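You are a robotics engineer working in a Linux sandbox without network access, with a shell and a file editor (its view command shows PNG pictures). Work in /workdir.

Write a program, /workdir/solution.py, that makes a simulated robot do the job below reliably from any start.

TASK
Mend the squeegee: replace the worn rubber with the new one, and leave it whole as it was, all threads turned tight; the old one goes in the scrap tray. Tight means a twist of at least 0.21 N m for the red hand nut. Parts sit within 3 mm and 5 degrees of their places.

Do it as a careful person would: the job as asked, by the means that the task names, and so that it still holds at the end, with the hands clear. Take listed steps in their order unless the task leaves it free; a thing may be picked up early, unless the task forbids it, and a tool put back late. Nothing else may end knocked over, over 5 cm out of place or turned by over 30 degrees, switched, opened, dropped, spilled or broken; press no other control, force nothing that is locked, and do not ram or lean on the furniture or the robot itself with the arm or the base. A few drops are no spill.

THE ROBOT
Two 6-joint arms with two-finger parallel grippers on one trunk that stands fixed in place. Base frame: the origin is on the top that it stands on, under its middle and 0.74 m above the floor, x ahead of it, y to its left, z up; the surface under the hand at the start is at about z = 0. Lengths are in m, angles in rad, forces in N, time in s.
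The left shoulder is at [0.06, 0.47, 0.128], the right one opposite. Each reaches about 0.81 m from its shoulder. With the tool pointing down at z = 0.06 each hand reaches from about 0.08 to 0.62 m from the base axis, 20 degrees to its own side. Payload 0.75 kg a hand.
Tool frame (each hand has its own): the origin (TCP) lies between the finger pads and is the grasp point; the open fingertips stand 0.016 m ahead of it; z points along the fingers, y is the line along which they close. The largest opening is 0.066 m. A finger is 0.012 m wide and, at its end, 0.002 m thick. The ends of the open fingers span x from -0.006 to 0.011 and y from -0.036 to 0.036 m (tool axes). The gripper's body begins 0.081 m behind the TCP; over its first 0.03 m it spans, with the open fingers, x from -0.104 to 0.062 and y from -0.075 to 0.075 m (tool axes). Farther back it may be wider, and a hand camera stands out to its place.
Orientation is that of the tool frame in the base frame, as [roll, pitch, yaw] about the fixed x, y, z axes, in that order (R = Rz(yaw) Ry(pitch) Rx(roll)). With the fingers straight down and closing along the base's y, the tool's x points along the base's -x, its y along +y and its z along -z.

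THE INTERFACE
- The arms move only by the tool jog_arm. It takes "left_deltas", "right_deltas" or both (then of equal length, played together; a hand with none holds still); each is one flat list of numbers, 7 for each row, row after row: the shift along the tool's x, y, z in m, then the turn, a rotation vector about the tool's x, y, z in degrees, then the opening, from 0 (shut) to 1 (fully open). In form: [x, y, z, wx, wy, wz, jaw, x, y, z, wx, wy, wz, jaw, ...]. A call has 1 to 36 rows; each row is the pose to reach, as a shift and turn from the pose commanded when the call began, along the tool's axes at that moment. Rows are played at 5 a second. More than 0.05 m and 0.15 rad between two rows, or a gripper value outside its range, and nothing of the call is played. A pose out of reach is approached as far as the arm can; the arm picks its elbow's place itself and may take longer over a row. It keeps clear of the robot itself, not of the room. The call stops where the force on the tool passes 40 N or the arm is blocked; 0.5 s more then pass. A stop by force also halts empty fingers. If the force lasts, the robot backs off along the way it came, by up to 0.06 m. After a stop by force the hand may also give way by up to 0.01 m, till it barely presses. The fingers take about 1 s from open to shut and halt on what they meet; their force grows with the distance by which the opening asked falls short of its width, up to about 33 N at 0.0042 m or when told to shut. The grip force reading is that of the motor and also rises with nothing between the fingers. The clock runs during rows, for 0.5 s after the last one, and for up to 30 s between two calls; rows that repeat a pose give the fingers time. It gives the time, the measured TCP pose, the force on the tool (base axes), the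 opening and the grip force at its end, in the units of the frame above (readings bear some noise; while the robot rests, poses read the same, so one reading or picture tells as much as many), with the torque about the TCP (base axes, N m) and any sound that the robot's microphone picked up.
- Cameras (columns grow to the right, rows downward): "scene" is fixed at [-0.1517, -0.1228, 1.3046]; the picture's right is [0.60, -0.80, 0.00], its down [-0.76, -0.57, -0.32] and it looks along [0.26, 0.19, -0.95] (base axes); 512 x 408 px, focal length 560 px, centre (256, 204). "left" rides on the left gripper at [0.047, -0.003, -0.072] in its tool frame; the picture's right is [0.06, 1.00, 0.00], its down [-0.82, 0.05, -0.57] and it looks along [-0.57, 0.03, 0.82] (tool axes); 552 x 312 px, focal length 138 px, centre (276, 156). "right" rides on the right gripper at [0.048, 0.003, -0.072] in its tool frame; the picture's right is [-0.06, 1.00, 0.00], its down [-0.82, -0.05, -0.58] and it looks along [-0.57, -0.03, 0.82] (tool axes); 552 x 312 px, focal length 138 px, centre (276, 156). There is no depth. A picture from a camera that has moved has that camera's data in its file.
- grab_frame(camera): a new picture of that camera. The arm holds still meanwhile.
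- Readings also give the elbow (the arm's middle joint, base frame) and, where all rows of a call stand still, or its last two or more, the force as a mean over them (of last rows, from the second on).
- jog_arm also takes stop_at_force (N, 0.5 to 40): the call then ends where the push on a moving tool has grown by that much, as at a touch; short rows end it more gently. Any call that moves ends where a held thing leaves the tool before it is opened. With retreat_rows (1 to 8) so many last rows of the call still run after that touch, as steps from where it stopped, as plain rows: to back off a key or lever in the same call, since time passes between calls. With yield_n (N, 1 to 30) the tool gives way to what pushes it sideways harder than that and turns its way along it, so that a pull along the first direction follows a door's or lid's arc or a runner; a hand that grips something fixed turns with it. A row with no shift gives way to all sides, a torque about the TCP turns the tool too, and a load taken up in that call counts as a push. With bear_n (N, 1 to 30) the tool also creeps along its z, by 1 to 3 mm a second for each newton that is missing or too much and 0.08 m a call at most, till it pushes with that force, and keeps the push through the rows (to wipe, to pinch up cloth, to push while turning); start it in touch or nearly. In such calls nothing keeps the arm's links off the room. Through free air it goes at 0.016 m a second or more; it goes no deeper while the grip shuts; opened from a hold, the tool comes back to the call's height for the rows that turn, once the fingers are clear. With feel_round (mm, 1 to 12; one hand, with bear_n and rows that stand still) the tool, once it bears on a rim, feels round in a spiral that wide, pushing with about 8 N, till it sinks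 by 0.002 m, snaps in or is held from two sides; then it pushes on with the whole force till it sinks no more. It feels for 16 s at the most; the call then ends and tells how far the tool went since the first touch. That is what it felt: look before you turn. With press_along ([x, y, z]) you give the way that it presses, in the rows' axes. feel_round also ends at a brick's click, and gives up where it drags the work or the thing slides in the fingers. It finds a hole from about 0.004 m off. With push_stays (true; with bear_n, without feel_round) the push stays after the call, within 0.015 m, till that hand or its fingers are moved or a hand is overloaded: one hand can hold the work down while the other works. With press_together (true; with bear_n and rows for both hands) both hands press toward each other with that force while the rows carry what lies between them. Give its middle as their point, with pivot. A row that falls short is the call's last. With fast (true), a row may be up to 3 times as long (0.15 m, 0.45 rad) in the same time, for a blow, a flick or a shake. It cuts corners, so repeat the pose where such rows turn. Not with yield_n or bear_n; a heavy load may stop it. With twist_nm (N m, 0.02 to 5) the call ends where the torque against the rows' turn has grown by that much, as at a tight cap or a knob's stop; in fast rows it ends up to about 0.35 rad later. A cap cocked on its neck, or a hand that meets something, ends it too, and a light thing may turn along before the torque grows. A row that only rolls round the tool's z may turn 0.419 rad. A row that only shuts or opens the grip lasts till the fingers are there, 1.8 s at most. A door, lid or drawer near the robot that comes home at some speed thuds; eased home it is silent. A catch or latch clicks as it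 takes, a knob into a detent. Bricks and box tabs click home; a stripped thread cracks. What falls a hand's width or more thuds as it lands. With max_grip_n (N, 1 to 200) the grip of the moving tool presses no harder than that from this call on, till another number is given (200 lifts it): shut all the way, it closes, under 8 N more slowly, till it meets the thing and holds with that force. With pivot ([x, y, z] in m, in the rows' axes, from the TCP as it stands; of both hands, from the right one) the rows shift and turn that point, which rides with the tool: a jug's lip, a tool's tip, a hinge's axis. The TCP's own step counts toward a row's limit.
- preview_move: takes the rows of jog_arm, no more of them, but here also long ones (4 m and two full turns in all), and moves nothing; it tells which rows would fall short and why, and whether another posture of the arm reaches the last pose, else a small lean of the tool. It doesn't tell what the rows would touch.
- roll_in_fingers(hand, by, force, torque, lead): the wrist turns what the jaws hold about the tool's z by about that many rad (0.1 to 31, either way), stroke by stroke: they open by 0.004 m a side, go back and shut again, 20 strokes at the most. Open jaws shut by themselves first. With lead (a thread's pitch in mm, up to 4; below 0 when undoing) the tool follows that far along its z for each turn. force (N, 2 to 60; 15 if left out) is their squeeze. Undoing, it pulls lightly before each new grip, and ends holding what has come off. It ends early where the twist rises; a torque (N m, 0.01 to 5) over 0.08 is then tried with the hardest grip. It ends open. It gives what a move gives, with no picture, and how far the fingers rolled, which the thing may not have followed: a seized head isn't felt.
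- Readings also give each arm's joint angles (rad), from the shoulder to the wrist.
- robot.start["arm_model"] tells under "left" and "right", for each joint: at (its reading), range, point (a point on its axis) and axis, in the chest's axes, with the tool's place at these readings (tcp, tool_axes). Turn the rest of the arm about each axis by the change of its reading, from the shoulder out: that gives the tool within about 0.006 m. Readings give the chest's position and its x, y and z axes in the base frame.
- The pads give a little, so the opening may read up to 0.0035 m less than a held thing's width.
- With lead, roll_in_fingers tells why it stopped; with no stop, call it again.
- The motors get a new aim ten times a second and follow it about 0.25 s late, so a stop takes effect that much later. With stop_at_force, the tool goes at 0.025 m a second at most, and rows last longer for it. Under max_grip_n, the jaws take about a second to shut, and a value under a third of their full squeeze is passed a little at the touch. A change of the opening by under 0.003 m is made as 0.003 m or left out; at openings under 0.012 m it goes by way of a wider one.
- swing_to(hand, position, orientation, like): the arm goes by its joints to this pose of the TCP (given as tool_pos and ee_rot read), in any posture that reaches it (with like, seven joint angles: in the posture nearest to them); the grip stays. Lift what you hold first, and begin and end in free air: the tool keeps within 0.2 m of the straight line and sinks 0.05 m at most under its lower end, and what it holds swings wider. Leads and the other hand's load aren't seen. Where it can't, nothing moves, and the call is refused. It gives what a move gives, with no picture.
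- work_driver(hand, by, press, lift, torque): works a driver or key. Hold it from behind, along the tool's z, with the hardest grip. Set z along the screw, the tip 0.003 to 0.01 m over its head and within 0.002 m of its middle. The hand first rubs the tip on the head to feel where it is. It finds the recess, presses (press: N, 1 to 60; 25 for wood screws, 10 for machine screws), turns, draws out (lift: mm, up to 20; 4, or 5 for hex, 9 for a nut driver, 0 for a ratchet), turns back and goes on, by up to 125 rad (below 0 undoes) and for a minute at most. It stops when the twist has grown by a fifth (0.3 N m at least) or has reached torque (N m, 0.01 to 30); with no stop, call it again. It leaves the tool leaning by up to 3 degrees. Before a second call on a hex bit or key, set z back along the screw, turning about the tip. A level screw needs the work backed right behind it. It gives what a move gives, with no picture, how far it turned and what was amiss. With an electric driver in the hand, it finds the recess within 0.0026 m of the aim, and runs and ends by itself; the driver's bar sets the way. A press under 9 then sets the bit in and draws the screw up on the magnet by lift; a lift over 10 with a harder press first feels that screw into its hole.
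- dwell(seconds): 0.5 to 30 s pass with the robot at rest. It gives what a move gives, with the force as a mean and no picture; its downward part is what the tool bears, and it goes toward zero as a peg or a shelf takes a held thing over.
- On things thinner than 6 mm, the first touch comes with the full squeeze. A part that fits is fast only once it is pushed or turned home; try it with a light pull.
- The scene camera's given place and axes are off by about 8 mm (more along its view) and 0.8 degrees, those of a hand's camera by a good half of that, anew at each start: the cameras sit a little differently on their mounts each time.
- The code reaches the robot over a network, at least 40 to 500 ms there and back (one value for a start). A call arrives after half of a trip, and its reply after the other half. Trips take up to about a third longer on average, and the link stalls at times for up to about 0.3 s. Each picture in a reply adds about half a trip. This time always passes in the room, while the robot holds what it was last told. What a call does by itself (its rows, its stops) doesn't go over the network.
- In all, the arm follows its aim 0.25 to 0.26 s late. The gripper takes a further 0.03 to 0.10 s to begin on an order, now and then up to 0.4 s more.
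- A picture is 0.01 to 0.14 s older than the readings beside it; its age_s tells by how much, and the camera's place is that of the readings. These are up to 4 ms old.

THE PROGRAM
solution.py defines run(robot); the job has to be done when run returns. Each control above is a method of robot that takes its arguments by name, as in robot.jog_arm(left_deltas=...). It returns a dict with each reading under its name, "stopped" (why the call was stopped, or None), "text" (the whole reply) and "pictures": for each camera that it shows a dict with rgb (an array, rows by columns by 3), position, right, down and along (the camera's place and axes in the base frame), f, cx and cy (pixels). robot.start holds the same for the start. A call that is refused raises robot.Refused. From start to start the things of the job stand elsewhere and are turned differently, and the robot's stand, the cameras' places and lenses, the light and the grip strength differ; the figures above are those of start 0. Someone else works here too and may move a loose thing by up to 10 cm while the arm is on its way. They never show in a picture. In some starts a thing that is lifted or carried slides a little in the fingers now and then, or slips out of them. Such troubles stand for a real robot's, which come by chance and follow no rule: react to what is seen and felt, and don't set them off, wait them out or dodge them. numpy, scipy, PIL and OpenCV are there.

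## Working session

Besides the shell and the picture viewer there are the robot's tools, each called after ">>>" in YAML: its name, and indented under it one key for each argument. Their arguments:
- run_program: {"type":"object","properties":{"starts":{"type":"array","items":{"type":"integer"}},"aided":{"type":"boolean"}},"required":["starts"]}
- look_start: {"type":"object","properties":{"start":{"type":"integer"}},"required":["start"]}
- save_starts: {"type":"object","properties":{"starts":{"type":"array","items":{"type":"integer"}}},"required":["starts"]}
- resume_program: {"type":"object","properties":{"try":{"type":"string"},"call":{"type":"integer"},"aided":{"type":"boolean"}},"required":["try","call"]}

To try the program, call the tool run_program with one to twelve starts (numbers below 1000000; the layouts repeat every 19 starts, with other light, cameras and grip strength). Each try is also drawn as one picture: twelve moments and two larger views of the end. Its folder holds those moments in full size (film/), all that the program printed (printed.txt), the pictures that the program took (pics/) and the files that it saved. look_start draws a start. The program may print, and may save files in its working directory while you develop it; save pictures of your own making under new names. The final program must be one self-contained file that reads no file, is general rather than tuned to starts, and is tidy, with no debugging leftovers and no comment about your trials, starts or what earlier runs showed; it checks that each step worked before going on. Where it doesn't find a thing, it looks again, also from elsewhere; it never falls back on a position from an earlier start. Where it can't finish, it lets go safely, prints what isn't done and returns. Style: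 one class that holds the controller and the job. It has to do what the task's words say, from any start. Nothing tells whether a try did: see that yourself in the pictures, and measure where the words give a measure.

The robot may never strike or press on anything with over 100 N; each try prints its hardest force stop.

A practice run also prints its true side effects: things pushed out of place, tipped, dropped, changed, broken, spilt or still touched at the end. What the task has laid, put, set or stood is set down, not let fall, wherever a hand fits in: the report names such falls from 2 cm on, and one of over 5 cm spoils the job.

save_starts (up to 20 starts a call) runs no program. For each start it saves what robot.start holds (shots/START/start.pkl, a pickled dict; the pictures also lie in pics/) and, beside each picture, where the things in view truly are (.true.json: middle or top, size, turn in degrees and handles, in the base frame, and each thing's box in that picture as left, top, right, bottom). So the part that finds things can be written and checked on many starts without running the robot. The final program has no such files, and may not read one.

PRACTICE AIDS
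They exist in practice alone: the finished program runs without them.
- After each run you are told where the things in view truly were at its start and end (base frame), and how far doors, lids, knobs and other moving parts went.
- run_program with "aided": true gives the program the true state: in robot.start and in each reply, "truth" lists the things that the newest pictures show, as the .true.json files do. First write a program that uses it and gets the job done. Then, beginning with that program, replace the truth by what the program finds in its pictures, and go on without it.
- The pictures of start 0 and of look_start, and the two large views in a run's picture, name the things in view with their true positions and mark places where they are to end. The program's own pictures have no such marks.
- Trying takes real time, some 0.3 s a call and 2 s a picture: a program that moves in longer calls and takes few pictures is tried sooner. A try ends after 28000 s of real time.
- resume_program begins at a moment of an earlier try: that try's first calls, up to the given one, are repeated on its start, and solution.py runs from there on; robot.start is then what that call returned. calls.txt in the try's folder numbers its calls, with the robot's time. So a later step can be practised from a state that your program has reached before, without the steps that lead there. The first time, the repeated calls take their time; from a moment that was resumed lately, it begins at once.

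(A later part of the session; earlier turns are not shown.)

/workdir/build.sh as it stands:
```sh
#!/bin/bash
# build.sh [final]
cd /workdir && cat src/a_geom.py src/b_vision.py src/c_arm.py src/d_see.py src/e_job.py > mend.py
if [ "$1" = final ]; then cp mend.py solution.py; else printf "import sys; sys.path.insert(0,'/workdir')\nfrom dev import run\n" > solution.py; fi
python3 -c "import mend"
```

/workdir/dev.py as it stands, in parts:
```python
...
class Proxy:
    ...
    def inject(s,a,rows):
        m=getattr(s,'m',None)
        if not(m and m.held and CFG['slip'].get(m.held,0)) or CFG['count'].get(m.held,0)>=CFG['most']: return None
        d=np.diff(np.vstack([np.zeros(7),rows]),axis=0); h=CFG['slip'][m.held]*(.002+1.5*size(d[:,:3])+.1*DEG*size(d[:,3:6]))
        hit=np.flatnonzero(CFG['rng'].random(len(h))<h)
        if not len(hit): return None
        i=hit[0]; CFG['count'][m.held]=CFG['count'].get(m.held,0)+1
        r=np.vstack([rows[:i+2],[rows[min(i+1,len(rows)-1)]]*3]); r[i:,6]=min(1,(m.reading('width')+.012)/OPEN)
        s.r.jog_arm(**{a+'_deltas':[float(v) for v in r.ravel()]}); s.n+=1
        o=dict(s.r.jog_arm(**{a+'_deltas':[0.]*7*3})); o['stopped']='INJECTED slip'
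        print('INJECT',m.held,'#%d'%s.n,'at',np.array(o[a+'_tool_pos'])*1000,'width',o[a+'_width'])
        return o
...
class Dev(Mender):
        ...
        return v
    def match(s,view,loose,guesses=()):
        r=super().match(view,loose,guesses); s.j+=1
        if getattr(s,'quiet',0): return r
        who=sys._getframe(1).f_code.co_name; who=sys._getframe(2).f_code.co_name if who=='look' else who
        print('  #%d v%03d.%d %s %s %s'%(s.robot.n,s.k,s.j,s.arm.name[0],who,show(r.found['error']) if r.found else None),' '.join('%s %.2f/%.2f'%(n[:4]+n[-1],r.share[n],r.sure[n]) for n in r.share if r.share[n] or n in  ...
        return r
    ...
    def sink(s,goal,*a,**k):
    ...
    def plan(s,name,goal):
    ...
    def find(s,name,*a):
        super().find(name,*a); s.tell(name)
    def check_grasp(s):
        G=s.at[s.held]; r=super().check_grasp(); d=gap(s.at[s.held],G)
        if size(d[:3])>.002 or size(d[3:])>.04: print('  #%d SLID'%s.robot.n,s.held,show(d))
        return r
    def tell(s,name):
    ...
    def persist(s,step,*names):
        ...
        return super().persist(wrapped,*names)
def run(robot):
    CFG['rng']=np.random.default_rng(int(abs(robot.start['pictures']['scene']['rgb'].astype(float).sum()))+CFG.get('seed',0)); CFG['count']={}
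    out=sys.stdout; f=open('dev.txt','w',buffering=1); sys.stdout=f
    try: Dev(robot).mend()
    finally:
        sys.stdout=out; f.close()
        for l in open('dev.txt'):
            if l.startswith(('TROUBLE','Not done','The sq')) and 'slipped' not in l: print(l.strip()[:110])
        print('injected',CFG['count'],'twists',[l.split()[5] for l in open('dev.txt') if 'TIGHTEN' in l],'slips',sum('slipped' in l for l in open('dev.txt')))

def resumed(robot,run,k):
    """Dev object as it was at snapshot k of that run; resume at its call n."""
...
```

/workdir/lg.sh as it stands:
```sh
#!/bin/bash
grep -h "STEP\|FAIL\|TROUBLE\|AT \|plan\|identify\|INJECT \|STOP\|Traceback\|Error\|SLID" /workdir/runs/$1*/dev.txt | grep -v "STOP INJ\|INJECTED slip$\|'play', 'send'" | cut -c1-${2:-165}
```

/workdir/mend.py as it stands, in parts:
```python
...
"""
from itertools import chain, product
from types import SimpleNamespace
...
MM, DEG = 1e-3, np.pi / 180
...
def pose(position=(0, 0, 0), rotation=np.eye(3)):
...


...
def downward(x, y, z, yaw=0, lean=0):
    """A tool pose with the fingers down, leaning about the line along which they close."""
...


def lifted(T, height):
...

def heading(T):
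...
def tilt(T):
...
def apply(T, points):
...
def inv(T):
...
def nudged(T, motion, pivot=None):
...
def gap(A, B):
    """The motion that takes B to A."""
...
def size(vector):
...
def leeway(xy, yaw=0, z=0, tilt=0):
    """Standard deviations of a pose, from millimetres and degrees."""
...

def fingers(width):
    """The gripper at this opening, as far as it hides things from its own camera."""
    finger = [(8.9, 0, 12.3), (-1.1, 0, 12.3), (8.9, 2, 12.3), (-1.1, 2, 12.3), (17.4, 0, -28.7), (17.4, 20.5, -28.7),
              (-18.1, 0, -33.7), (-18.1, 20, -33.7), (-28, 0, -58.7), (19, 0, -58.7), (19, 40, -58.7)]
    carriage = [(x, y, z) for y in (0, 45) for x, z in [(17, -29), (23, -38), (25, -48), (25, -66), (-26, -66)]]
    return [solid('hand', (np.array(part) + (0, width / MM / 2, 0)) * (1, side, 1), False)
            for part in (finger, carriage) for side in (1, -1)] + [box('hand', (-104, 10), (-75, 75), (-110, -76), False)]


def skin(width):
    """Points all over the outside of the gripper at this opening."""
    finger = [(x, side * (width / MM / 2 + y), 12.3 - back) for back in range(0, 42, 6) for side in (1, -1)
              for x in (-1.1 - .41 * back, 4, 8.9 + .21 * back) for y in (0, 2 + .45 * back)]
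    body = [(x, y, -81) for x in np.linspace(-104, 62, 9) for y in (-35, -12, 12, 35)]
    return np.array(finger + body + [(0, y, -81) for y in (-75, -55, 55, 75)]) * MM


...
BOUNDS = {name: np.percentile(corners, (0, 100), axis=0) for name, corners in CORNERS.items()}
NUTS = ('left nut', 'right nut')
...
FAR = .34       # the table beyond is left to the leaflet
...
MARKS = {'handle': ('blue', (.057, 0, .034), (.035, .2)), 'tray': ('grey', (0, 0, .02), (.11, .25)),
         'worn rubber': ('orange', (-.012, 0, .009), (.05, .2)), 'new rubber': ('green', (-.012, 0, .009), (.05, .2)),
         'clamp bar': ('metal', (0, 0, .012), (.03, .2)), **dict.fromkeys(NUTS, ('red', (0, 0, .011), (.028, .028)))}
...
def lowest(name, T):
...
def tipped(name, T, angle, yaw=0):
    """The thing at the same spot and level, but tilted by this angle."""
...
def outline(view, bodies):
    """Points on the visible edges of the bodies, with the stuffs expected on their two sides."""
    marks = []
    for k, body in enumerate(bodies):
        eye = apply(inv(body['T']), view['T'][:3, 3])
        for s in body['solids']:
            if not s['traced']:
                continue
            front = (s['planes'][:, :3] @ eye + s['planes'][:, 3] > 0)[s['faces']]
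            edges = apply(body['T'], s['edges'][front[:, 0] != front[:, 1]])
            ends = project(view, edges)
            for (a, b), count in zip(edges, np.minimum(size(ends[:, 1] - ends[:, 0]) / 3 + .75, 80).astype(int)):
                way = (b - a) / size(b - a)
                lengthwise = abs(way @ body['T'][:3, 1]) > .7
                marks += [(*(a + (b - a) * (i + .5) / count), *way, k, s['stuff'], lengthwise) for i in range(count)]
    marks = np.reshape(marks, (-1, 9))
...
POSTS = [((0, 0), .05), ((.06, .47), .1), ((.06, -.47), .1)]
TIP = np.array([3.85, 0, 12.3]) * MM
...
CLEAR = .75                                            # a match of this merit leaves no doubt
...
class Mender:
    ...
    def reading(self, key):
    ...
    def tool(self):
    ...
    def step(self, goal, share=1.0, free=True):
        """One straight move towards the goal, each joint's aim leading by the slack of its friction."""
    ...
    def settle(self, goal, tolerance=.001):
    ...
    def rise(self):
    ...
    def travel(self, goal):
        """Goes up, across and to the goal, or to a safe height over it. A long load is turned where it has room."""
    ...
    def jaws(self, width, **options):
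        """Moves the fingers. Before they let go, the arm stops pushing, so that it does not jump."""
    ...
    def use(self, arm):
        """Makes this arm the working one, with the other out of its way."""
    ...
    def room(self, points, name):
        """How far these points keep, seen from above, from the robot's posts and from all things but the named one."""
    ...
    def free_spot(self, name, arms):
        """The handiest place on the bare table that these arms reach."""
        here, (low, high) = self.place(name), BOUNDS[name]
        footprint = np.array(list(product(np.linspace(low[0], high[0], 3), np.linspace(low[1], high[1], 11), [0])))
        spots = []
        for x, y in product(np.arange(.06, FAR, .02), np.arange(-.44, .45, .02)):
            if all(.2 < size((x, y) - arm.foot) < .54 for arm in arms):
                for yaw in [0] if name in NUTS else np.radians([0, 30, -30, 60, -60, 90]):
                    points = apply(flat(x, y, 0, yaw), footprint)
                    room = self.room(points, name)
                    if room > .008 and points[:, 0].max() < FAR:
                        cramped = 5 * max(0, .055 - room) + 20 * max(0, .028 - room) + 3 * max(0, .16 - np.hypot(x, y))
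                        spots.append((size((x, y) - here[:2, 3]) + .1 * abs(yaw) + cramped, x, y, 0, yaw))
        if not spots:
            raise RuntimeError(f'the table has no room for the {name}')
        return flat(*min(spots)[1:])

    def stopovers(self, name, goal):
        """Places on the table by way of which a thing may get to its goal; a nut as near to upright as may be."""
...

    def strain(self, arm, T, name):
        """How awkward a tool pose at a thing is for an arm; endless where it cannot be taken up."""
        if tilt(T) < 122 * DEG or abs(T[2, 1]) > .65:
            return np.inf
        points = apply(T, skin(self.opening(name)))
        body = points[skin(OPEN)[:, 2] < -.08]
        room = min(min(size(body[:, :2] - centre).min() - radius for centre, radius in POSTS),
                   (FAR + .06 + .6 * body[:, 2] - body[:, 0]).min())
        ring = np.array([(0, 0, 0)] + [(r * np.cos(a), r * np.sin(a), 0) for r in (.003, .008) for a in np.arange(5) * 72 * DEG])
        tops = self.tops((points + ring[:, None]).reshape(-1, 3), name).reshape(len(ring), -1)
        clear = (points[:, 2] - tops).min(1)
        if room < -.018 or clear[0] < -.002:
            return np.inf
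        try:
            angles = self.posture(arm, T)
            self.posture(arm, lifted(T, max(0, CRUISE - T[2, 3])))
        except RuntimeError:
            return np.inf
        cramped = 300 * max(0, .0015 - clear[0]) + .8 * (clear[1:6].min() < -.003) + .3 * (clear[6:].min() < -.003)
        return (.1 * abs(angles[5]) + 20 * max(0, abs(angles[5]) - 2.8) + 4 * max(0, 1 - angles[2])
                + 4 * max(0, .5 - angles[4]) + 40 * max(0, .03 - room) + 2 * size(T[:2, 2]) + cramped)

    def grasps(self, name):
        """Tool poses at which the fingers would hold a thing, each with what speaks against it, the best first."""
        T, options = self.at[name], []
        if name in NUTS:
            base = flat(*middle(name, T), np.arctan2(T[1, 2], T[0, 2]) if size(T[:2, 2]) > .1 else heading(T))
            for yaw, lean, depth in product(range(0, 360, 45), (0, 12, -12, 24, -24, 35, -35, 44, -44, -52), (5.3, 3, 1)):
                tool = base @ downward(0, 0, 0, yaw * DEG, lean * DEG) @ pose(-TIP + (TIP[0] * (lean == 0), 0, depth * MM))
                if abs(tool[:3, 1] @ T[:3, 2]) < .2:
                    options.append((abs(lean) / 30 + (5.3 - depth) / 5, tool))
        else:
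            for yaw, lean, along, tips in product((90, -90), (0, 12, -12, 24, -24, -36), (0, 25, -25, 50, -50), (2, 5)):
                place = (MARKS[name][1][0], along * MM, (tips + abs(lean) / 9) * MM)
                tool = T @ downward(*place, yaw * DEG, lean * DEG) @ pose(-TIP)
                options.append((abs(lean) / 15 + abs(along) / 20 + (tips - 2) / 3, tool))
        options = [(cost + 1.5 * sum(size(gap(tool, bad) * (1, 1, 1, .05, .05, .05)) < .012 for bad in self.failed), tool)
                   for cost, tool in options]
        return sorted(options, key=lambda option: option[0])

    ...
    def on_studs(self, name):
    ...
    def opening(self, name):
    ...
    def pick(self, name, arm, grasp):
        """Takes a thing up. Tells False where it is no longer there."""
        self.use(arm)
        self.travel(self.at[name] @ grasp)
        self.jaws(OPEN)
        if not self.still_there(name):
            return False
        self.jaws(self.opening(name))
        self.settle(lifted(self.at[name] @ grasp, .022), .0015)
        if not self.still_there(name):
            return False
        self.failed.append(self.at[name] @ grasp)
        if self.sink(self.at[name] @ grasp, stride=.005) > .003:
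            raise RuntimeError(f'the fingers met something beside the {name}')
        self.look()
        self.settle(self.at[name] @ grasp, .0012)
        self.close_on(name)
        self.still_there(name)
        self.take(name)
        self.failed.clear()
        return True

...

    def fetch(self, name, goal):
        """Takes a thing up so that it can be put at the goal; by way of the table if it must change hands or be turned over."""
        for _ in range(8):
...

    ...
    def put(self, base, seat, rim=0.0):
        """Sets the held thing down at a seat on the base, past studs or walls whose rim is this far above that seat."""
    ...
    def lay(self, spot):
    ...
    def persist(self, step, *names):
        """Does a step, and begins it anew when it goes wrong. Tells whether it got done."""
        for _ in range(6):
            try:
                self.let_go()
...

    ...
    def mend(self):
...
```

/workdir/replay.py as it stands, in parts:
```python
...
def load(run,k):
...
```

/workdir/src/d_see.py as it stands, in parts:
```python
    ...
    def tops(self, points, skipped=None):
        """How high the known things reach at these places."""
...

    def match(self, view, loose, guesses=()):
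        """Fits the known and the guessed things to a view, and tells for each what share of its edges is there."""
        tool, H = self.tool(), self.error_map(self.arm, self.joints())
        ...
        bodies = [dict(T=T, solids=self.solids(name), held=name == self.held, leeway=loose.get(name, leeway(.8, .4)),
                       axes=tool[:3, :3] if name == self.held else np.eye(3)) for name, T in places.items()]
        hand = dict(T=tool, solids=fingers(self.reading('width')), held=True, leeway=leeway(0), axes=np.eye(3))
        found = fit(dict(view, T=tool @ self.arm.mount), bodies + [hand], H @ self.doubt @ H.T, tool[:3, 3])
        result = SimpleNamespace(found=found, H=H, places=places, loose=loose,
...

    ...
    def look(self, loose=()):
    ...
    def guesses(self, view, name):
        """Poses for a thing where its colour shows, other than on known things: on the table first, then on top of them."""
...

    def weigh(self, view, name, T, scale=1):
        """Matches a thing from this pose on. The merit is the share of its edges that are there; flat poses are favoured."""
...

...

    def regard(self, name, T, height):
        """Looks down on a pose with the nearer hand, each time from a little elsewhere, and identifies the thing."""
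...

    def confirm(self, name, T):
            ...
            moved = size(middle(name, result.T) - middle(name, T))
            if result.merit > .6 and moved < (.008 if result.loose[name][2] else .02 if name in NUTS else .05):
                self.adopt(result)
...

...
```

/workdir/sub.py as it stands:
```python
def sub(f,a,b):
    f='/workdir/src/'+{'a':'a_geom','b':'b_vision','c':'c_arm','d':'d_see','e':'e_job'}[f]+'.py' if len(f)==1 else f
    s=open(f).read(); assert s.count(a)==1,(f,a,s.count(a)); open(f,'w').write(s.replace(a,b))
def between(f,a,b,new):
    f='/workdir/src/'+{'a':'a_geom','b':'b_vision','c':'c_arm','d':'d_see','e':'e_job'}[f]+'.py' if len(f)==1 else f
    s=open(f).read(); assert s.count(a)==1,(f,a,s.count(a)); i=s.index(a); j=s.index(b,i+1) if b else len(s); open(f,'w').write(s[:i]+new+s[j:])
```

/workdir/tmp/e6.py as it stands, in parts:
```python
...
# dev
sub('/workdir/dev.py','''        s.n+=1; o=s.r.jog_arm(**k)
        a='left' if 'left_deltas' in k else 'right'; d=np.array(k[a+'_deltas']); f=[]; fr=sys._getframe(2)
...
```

View /workdir/tmp/v.png

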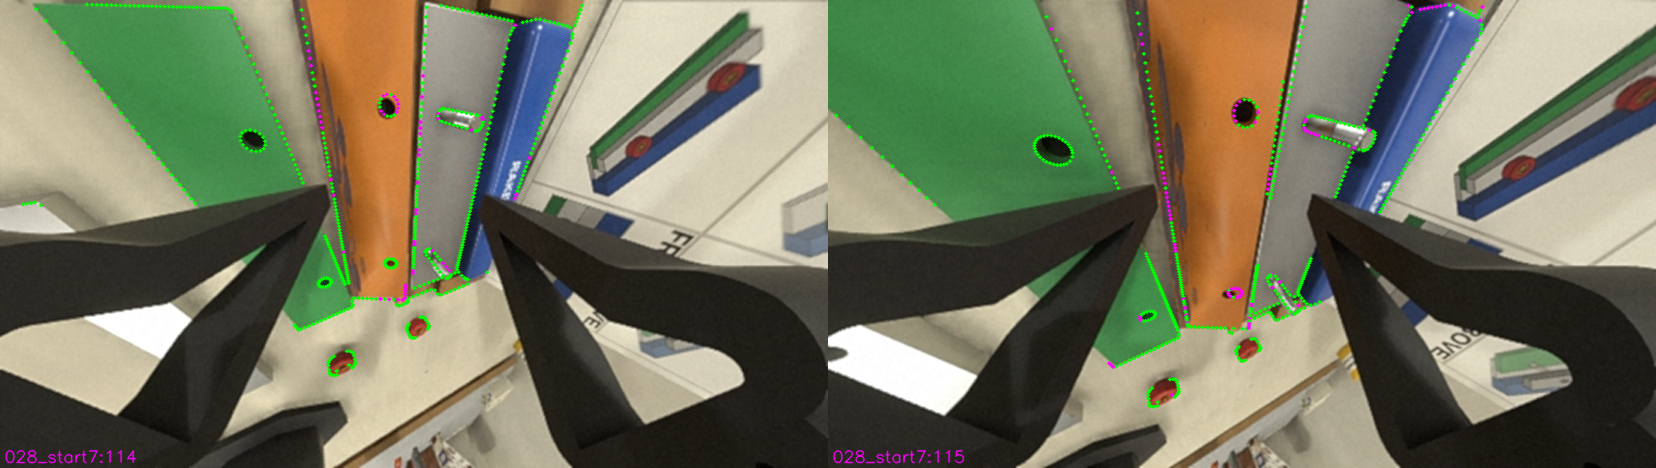

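```bash
cd /workdir && cat > tmp/e7.py <<'E'
from sub import *
sub('b',"""            if not s['traced']:
""","""            if not (s['traced'] and body['traced']):
""")
sub('d','''    def match(self, view, loose, guesses=()):
        """Fits the known and the guessed things to a view, and tells for each what share of its edges is there."""''',
'''    def match(self, view, loose, guesses=(), only=None):
        """Fits the known and the guessed things, or only one, to a view. Tells for each what share of its edges is there."""''')
sub('d','''                       axes=tool[:3, :3] if name == self.held else np.eye(3)) for name, T in places.items()]
        hand = dict(T=tool, solids=fingers(self.reading('width')), held=True, leeway=leeway(0), axes=np.eye(3))
''','''                       axes=tool[:3, :3] if name == self.held else np.eye(3), traced=only in (None, name))
                  for name, T in places.items()]
        hand = dict(T=tool, solids=fingers(self.reading('width')), held=True, leeway=leeway(0), axes=np.eye(3), traced=False)
''')
sub('a','def fingers(width):','@cache\ndef fingers(width):')
sub('a','def skin(width):','@cache\ndef skin(width):')
sub('a','from itertools import','from functools import cache\nfrom itertools import')
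between('d','    def weigh(self','    def regard(','''    def weigh(self, view, name, T, scale=1, alone=True):
        """Matches a thing from this pose on. The merit is the share of its edges that are there; flat poses are favoured."""
        freedom = self.freedom(name, T)
        result = self.match(view, {name: scale * freedom}, {name: T}, name if alone else None)
        result.T = result.places[name]
        result.merit = (result.share[name] + result.sure[name]) / 2 - .06 * (freedom[2] > 0) - (lowest(name, result.T) < -.005)
        return result

    def identify(self, view, name, T):
        """The best match for a thing in a view, at this pose or wherever its colour shows."""
        results = [self.weigh(view, name, T)]
        if name in NUTS:
            results.append(self.weigh(view, name, tipped(name, T, np.pi - tilt(T), np.arctan2(-T[1, 2], -T[0, 2]))))
        for guess in self.guesses(view, name) if max(result.merit for result in results) < CLEAR else ():
            results.append(self.weigh(view, name, guess, 2))
            if CLEAR > results[-1].merit > .3:
                results.append(self.weigh(view, name, results[-1].T))
            if results[-1].merit > CLEAR + .1:
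                break
        return self.weigh(view, name, max(results, key=lambda result: result.merit).T, alone=False)

''')
sub('d',"if result.merit > .6 and moved <","if result.merit > .55 and moved <")
sub('e','''    def strain(self, arm, T, name):
        """How awkward a tool pose at a thing is for an arm; endless where it cannot be taken up."""
        if tilt(T) < 122 * DEG or abs(T[2, 1]) > .65:
            return np.inf
        points = apply(T, skin(self.opening(name)))
''','''    def strain(self, arm, T, name, shut=False):
        """How awkward a tool pose at a thing is for an arm; endless where it cannot be taken up."""
        points = apply(T, skin(0 if shut else self.opening(name)))
        if tilt(T) < 122 * DEG or abs(T[2, 1]) > .65 or points[:, 2].min() < -.001:
            return np.inf
''')
sub('e','(0, 25, -25, 50, -50), (2, 5)):','(0, 25, -25, 50, -50, 75, -75), (2, 5)):')
sub('e','''        if self.sink(self.at[name] @ grasp, stride=.005) > .003:
            raise RuntimeError(f'the fingers met something beside the {name}')
        self.look()
        self.settle(self.at[name] @ grasp, .0012)
''','''        short = self.sink(self.at[name] @ grasp, stride=.005)
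        if short > .004:
            raise RuntimeError(f'the fingers met something beside the {name}')
        self.look()
        if short < .001:
            self.settle(self.at[name] @ grasp, .0012)
''')
between('e','    def fetch(self','    def check_grasp(','''    def shove(self, name):
        """Pushes a long part some way along its length, out from between things that leave the fingers no room."""
        T, options = self.at[name], []
        for arm, way, yaw in product(self.arms, (1, -1), (90, -90)):
            start, end = (apply(T, np.array([MARKS[name][1][0], -way * y, .002])) for y in (.118, .04))
            tools = [downward(*point[:2], max(point[2], .002), heading(T) + yaw * DEG) @ pose(-TIP) for point in (start, end)]
            ahead = apply(T, np.array([(x, way * y, .003) for x in BOUNDS[name][:, 0] for y in np.arange(.1, .18, .005)]))
            blocked = np.mean(self.tops(ahead, name) > ahead[:, 2]) + (ahead[:, 0].max() > FAR + .02)
            blocked += any(size(ahead[:, :2] - centre).min() < radius for centre, radius in POSTS)
            options.append((sum(self.strain(arm, tool, name, True) for tool in tools) + 10 * blocked + way * self.shoved, arm, way, tools))
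        cost, arm, way, (start, end) = min(options, key=lambda option: option[0])
        if name in NUTS or self.on_studs(name) or cost == np.inf:
            raise RuntimeError(f'the {name} is out of reach')
        self.use(arm)
        self.travel(start)
        self.jaws(0)
        self.look()
        self.settle(lifted(start, .02), .002)
        if self.sink(start, stride=.005) < .004:
            for share in np.linspace(0, 1, 9)[1:]:
                self.step(nudged(start, gap(end, start) * share))
        self.lost[name], self.failed = self.at.pop(name), []
        self.rise()

    def fetch(self, name, goal):
        """Takes a thing up so that it can be put at the goal; by way of the table if it must change hands or be turned over."""
        for _ in range(8):
            if not self.on_studs(name):
                self.find(name)
            for spot in chain([goal], self.stopovers(name, goal)):
                arm, grasp = self.plan(name, spot)
                if arm:
                    break
            if not arm or (len(self.failed) > 1 and name not in NUTS and not self.on_studs(name)):
                self.shove(name)
            elif not self.pick(name, arm, grasp):
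                self.lost[name] = self.at.pop(name)
            elif spot is goal:
                return
            else:
                self.lay(spot)
        raise RuntimeError(f'the {name} cannot be got hold of')

''')
sub('e',' + way * self.shoved, arm, way, tools))',', arm, tools))')
sub('e','cost, arm, way, (start, end) =','cost, arm, (start, end) =')
sub('e','for _ in range(6):\n            try:','for _ in range(10):\n            try:')
sub('e','5 * max(0, .055 - room)','2 * max(0, .085 - room) + 3 * max(0, .055 - room)')
sub('/workdir/dev.py',"""o['stopped']='INJECTED slip'""","""o['stopped']='INJECTED slip' if o[a+'_width']<.01 else None""")
sub('/workdir/dev.py','''    def match(s,view,loose,guesses=()):
        r=super().match(view,loose,guesses)''','''    def shove(s,name):
        print('  #%d plan SHOVE'%s.robot.n,name); super().shove(name)
    def match(s,view,loose,guesses=(),only=None):
        r=super().match(view,loose,guesses,only)''')
sub('/workdir/dev.py','''def run(robot):
''','''def run(robot,go=None):
''')
sub('/workdir/dev.py','try: Dev(robot).mend()','try: go() if go else Dev(robot).mend()')
E
python3 tmp/e7.py; ./build.sh; python3 tmp/t3.py 2>&1 | grep identify; python3 - <<'E'
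from replay import *
for r,ks in (('028_start7',(98,109,113)),('028_start1',(115,116,118))):
    for k in ks: m=load(r,k); print(r,k,m.n,list(m.at),list(m.lost))
E
```

```text
  #309 v066 l identify worn rubber merit 0.90 (0.97/0.96) fits 8 2s [241.1 231.9  35.2] yaw -16 tilt 0 | true [234. 225.  35.] yaw -16 tilt 0
  #317 v070 l identify worn rubber merit 0.90 (0.97/0.96) fits 9 2s [240.9 231.6  35.4] yaw -16 tilt 1 | true [234. 225.  35.] yaw -16 tilt 0
  #298 v067 l identify tray merit 0.97 (0.97/0.97) fits 3 1s [204.9 168.3  15. ] yaw 177 tilt 0 | true [205. 167.  15.] yaw -2 tilt 0
  #298 v067 l identify worn rubber merit 0.91 (0.98/0.96) fits 10 1s [194.1 148.3  10.1] yaw 176 tilt 0 | true [194. 146.   9.] yaw -3 tilt 180
  #305 v070 l identify tray merit 0.90 (0.92/0.88) fits 4 1s [205.1 166.1  15. ] yaw 177 tilt 0 | true [205. 167.  15.] yaw -2 tilt 0
  #305 v070 l identify worn rubber merit 0.86 (0.94/0.91) fits 10 1s [192.1 145.7   5.2] yaw 177 tilt 2 | true [194. 146.   9.] yaw -3 tilt 180
  #138 v032 l identify left nut merit 0.71 (0.81/0.73) fits 8 1s [286.4  62.6  53.6] yaw -2 tilt 164 | true [281.  62.  54.] yaw 128 tilt 49
  #142 v034 l identify left nut merit 0.82 (0.89/0.88) fits 51 3s [286.1  60.6  54. ] yaw 92 tilt 48 | true [281.  62.  54.] yaw 128 tilt 49
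  #465 v003 r identify left nut merit 0.90 (0.92/0.88) fits 4 1s [ 280.8 -298.1    8. ] yaw 0 tilt 0 | true [ 286. -301.    8.] yaw -28 tilt 0
  #463 v002 r identify left nut merit 0.92 (0.93/0.92) fits 4 1s [ 280.9 -298.2    8. ] yaw 0 tilt 0 | true [ 286. -301.    8.] yaw -28 tilt 0
  #461 v001 r identify left nut merit 0.85 (0.86/0.85) fits 7 1s [ 198.3 -176.3    8. ] yaw 0 tilt 180 | true [ 202. -181.    8.] yaw 258 tilt 180
028_start7 98 422 ['cradle', 'handle', 'worn rubber', 'new rubber', 'tray', 'left nut', 'right nut'] ['clamp bar']
028_start7 109 467 ['cradle', 'handle', 'new rubber', 'left nut', 'right nut', 'clamp bar'] ['worn rubber', 'tray']
028_start7 113 476 ['cradle', 'handle', 'new rubber', 'left nut', 'right nut', 'clamp bar', 'tray'] ['worn rubber']
028_start1 115 517 ['cradle', 'handle', 'left nut', 'right nut', 'clamp bar', 'tray', 'worn rubber', 'new rubber'] []
028_start1 116 525 ['cradle', 'handle', 'left nut', 'right nut', 'clamp bar', 'tray', 'worn rubber'] ['new rubber']
028_start1 118 529 ['cradle', 'handle', 'left nut', 'right nut', 'clamp bar', 'tray', 'worn rubber'] ['new rubber']
```

```bash
cd /workdir && cat > solution.py <<'E'
import sys; sys.path.insert(0,'/workdir')
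import dev
from dev import *
def run(robot):
    m=resumed(robot,'028_start7',113)
    def go():
        m.find('clamp bar')
        for along in (.05,.075):
            name='clamp bar'; m.find(name); T=m.at[name]
            opts=[(m.strain(a,T@g,name),i,a,g) for i,(a,g) in enumerate((a,downward(0,s*along,.002,y*DEG)@pose(-TIP)) for a in m.arms for s in (1,-1) for y in (90,-90))]
            c,i,a,g=min(opts); print('TROUBLE offset',along,c)
            m.pick(name,a,g); m.check_grasp(); m.tell(name); m.put('cradle',inv(m.at['cradle'])@T); m.rise()
        m.persist(m.scrap,'worn rubber')
    dev.run(robot,go)
E
```

```text
(no output)
```

>>> resume_program:
  try: "028_start7"
  call: 476
  aided: true

```text
start 7: the program crashed; ended at 860 s after 0 calls; force stops 0; side effects: none; picture: runs/029_start7/film.png
truly, at the start (base frame, m): new rubber middle [0.174, -0.112, 0.005], turned -84.0 degrees; clamp bar middle [0.28, -0.1, 0.035], turned -90.0 degrees; red hand nut middle [0.28, -0.045, 0.049], turned -90.0 degrees; red hand nut middle [0.28, -0.155, 0.049], turned -90.0 degrees; worn rubber middle [0.268, -0.1, 0.025], turned -90.0 degrees; scrap tray top [0.198, 0.174, 0.004], turned -95.0 degrees; squeegee handle middle [0.31, -0.1, 0.032], turned -90.0 degrees; leaflet middle [0.511, -0.057, 0.133], turned -100.0 degrees; scrap tray middle [0.198, 0.174, 0.015], turned -95.0 degrees
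truly, at the end (base frame, m): new rubber middle [0.174, -0.112, 0.005], turned -84.0 degrees; clamp bar middle [0.098, -0.175, 0.006], turned -85.0 degrees; red hand nut middle [0.285, -0.299, 0.008], turned 66.0 degrees; red hand nut middle [0.184, -0.302, 0.008], turned 121.0 degrees; worn rubber middle [0.235, -0.097, 0.014], turned -90.0 degrees; scrap tray top [0.198, 0.174, 0.004], turned -95.0 degrees; squeegee handle middle [0.311, -0.1, 0.032], turned -90.0 degrees; leaflet middle [0.511, -0.057, 0.133], turned -100.0 degrees; scrap tray middle [0.198, 0.174, 0.015], turned -95.0 degrees
Traceback (most recent call last):
  File "solution.py", line 14, in run
    dev.run(robot,go)
    ~~~~~~~^^^^^^^^^^
  File "/workdir/dev.py", line 95, in run
    CFG['rng']=np.random.default_rng(int(abs(robot.start['pictures']['scene']['rgb'].astype(float).sum()))+CFG.get('seed',0)); CFG['count']={}
                                             ~~~~~~~~~~~~~~~~~~~~~~~^^^^^^^^^
KeyError: 'scene'
```

```bash
cd /workdir && sed -i "s/robot.start\['pictures'\]\['scene'\]\['rgb'\]/next(iter(robot.start['pictures'].values()))['rgb']/" dev.py
```

```text
(no output)
```

>>> resume_program:
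  try: "028_start7"
  call: 476
  aided: true

```text
start 7: the program ran to its end; ended at 1434 s after 307 calls; force stops 0; side effects: none; picture: runs/030_start7/film.png
truly, at the start (base frame, m): new rubber middle [0.174, -0.112, 0.005], turned -84.0 degrees; clamp bar middle [0.28, -0.1, 0.035], turned -90.0 degrees; red hand nut middle [0.28, -0.045, 0.049], turned -90.0 degrees; red hand nut middle [0.28, -0.155, 0.049], turned -90.0 degrees; worn rubber middle [0.268, -0.1, 0.025], turned -90.0 degrees; scrap tray top [0.198, 0.174, 0.004], turned -95.0 degrees; squeegee handle middle [0.31, -0.1, 0.032], turned -90.0 degrees; leaflet middle [0.511, -0.057, 0.133], turned -100.0 degrees; scrap tray middle [0.198, 0.174, 0.015], turned -95.0 degrees
truly, at the end (base frame, m): new rubber middle [0.172, -0.114, 0.005], turned -86.0 degrees; clamp bar middle [0.097, -0.172, 0.006], turned -85.0 degrees; red hand nut middle [0.285, -0.299, 0.008], turned 66.0 degrees; red hand nut middle [0.184, -0.302, 0.008], turned 121.0 degrees; worn rubber middle [0.199, 0.176, 0.009], turned -95.0 degrees; scrap tray top [0.198, 0.174, 0.004], turned -95.0 degrees; scrap tray middle [0.198, 0.174, 0.015], turned -95.0 degrees; squeegee handle middle [0.311, -0.1, 0.032], turned -90.0 degrees; leaflet middle [0.511, -0.057, 0.133], turned -100.0 degrees
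TROUBLE offset 0.05 0.01636993772987242
TROUBLE offset 0.075 0.018977602540149987
TROUBLE scrap worn rubber: the fingers met something beside the worn rubber
TROUBLE scrap worn rubber: the fingers met something beside the worn rubber
injected {} twists [] slips 0
```

```bash
cd /workdir; ./lg.sh 030 | grep -v "AT "
```

```text
  #478 v114 r identify clamp bar merit 0.89 (0.94/0.84) fits 2 1s [  95.1 -173.1    6. ] yaw 4 tilt 0 | true [  98. -175.    6.] yaw 5 tilt 0
  #480 v115 r identify clamp bar merit 0.89 (0.94/0.84) fits 2 0s [  95.1 -173.6    6. ] yaw 4 tilt 0 | true [  98. -175.    6.] yaw 5 tilt 0
TROUBLE offset 0.05 0.01636993772987242
  #510 v123 r identify clamp bar merit 0.96 (0.97/0.95) fits 2 1s [  94.3 -172.1    6. ] yaw 5 tilt 0 | true [  97. -173.    6.] yaw 5 tilt 0
TROUBLE offset 0.075 0.018977602540149987
#540 t=935 STEP scrap worn rubber
  #543 v131 l identify tray merit 0.96 (0.96/0.96) fits 2 1s [199.2 175.7  15. ] yaw 174 tilt 0 | true [198. 174.  15.] yaw -5 tilt 0
  #547 v132 r identify worn rubber merit 0.61 (0.68/0.65) fits 12 4s [234.4 -96.3  13.4] yaw 178 tilt 25 | true [235. -97.  14.] yaw 0 tilt 24
  #549 v133 r identify worn rubber merit 0.57 (0.65/0.61) fits 13 4s [235.2 -95.3  14.2] yaw 177 tilt 25 | true [235. -97.  14.] yaw 0 tilt 24
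  plan worn rubber to [187.7 178.    4. ] tilt 0 left tip [-12.  -0.   5.] yaw -92 lean -2 0.7s
  #562 v136 r identify worn rubber merit 0.58 (0.65/0.63) fits 13 4s [234.3 -94.8  14. ] yaw 177 tilt 27 | true [235. -97.  14.] yaw 0 tilt 24
  plan worn rubber to [187.7 178.    4. ] tilt 0 left tip [-12.  -0.   5.] yaw -92 lean -2 0.3s
  #572 v138 r identify worn rubber merit 0.63 (0.69/0.68) fits 14 4s [234.8 -96.3  14.1] yaw 177 tilt 25 | true [235. -97.  14.] yaw 0 tilt 24
  plan worn rubber to [187.7 178.    4. ] tilt 0 left tip [-12.   0.   5.] yaw -92 lean -0 0.7s
  #587 v141 r identify worn rubber merit 0.46 (0.54/0.49) fits 8 4s [237.6 -96.8  16.7] yaw -180 tilt 25 | true [235. -97.  14.] yaw 0 tilt 24
  #589 v142 r identify worn rubber merit -0.30 (0.84/0.67) fits 13 4s [233.1 -95.7  12.9] yaw 179 tilt 27 | true [235. -97.  14.] yaw 0 tilt 24
  #591 v143 r identify worn rubber merit 0.64 (0.71/0.69) fits 13 4s [236.3 -98.4  17.1] yaw 2 tilt 28 | true [235. -97.  14.] yaw 0 tilt 24
  #593 v144 r identify worn rubber merit 0.54 (0.61/0.58) fits 9 4s [237.2 -99.   18. ] yaw 3 tilt 27 | true [235. -97.  14.] yaw 0 tilt 24
  #595 v145 r identify worn rubber merit 0.65 (0.71/0.71) fits 11 4s [234.5 -95.1  14.5] yaw 177 tilt 27 | true [235. -97.  14.] yaw 0 tilt 24
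  plan worn rubber to [187.7 178.    4. ] tilt 0 left tip [-12.   0.   5.] yaw -92 lean -2 1.0s
  #605 v147 r identify worn rubber merit 0.17 (0.37/0.09) fits 8 4s [ 232.7 -131.8   17.1] yaw 179 tilt 24 | true [235. -97.  14.] yaw 0 tilt 24
  #607 v148 r identify worn rubber merit 0.61 (0.72/0.62) fits 14 4s [234.4 -95.6  14.6] yaw 177 tilt 27 | true [235. -97.  14.] yaw 0 tilt 24
  #609 v149 r identify worn rubber merit 0.61 (0.68/0.66) fits 11 4s [234.8 -95.2  14.1] yaw 177 tilt 26 | true [235. -97.  14.] yaw 0 tilt 24
  plan worn rubber to [187.7 178.    4. ] tilt 0 left tip [-12.   -0.    6.3] yaw -92 lean -12 0.7s
  #622 v152 r identify worn rubber merit 0.63 (0.70/0.69) fits 13 5s [234.9 -94.9  14.7] yaw -2 tilt 24 | true [235. -97.  14.] yaw 0 tilt 24
  plan worn rubber to [187.7 178.    4. ] tilt 0 left tip [-12.  25.   5.] yaw -92 lean -2 1.2s
  #634 t=1176 FAIL ['scrap', 'fetch', 'pick'] 
TROUBLE scrap worn rubber: the fingers met something beside the worn rubber
#635 t=1177 STEP scrap worn rubber
  #640 v155 l identify tray merit 0.97 (0.97/0.96) fits 2 1s [198.8 174.9  15. ] yaw 174 tilt 0 | true [198. 174.  15.] yaw -5 tilt 0
  #643 v156 r identify worn rubber merit 0.27 (0.43/0.11) fits 8 4s [ 240.2 -127.2    4.5] yaw 2 tilt 0 | true [235. -97.  14.] yaw 0 tilt 24
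  #645 v157 r identify worn rubber merit 0.63 (0.72/0.66) fits 13 4s [234.2 -95.   14.9] yaw 177 tilt 27 | true [235. -97.  14.] yaw 0 tilt 24
  #647 v158 r identify worn rubber merit 0.32 (0.45/0.19) fits 9 4s [ 240.5 -126.5    4.5] yaw 3 tilt 0 | true [235. -97.  14.] yaw 0 tilt 24
  #649 v159 r identify worn rubber merit 0.73 (0.81/0.76) fits 14 3s [233.3 -96.1  12.6] yaw 179 tilt 24 | true [235. -97.  14.] yaw 0 tilt 24
  #651 v160 r identify worn rubber merit 0.69 (0.75/0.74) fits 12 3s [233.4 -98.9  15.9] yaw -1 tilt 24 | true [235. -97.  14.] yaw 0 tilt 24
  #653 v161 r identify worn rubber merit 0.72 (0.83/0.74) fits 9 3s [233.5 -98.5  14.9] yaw -1 tilt 25 | true [235. -97.  14.] yaw 0 tilt 24
  plan worn rubber to [187.  177.6   4. ] tilt 0 left tip [-12.  50.   2.] yaw -92 lean 2 1.2s
  #667 t=1245 FAIL ['scrap', 'fetch', 'pick'] 
TROUBLE scrap worn rubber: the fingers met something beside the worn rubber
#668 t=1247 STEP scrap worn rubber
  #673 v164 l identify tray merit 0.97 (0.98/0.97) fits 2 1s [198.8 175.1  15. ] yaw 174 tilt 0 | true [198. 174.  15.] yaw -5 tilt 0
  #676 v165 r identify worn rubber merit -0.25 (0.82/0.80) fits 13 4s [232.8 -95.8  12.9] yaw -1 tilt 27 | true [235. -97.  14.] yaw 0 tilt 24
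  #678 v166 r identify worn rubber merit 0.66 (0.75/0.68) fits 14 5s [233.4 -98.4  15.1] yaw 179 tilt 27 | true [235. -97.  14.] yaw 0 tilt 24
  #680 v167 r identify worn rubber merit 0.70 (0.76/0.75) fits 14 4s [234.1 -95.7  14.2] yaw -2 tilt 27 | true [235. -97.  14.] yaw 0 tilt 24
  #682 v168 r identify worn rubber merit -0.43 (0.66/0.61) fits 12 4s [235.  -95.6  13.4] yaw -3 tilt 27 | true [235. -97.  14.] yaw 0 tilt 24
  #684 v169 r identify worn rubber merit 0.68 (0.76/0.72) fits 14 4s [234.4 -98.3  16.5] yaw 0 tilt 25 | true [235. -97.  14.] yaw 0 tilt 24
  #686 v170 r identify worn rubber merit 0.56 (0.64/0.61) fits 10 3s [237.3 -99.   17. ] yaw 2 tilt 25 | true [235. -97.  14.] yaw 0 tilt 24
  plan worn rubber to [187.3 176.9   4. ] tilt 0 left tip [-12.   -0.    3.3] yaw -88 lean -10 0.9s
  #686 plan SHOVE worn rubber
  #708 v172 r identify worn rubber merit 0.50 (0.57/0.43) fits 10 4s [ 228.9 -168.8    4.5] yaw -0 tilt 0 | true [ 230. -168.   13.] yaw 0 tilt 21
  #710 v173 r identify worn rubber merit 0.74 (0.81/0.78) fits 11 4s [ 228.3 -169.7   14.1] yaw -1 tilt 22 | true [ 230. -168.   13.] yaw 0 tilt 21
  #712 v174 r identify worn rubber merit -0.29 (0.78/0.77) fits 12 4s [ 227.6 -167.6   11.8] yaw -1 tilt 25 | true [ 230. -168.   13.] yaw 0 tilt 21
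  #714 v175 r identify worn rubber merit 0.80 (0.87/0.84) fits 2 1s [ 228.7 -168.2   15.3] yaw -1 tilt 22 | true [ 230. -168.   13.] yaw 0 tilt 21
  #716 v176 r identify worn rubber merit 0.66 (0.73/0.70) fits 14 4s [ 227.5 -170.3   14.5] yaw 0 tilt 23 | true [ 230. -168.   13.] yaw 0 tilt 21
  plan worn rubber to [187.3 176.9   4. ] tilt 0 right tip [-12.  -75.    6.3] yaw 89 lean -13 2.7s
  #781 v185 l identify tray merit 0.96 (0.96/0.96) fits 2 1s [198.8 174.4  15. ] yaw 174 tilt 0 | true [198. 174.  15.] yaw -5 tilt 0
  #783 v186 l identify worn rubber merit 0.86 (0.93/0.90) fits 2 1s [199.4 177.7  10.7] yaw -6 tilt 1 | true [199. 176.   9.] yaw -5 tilt 0
```

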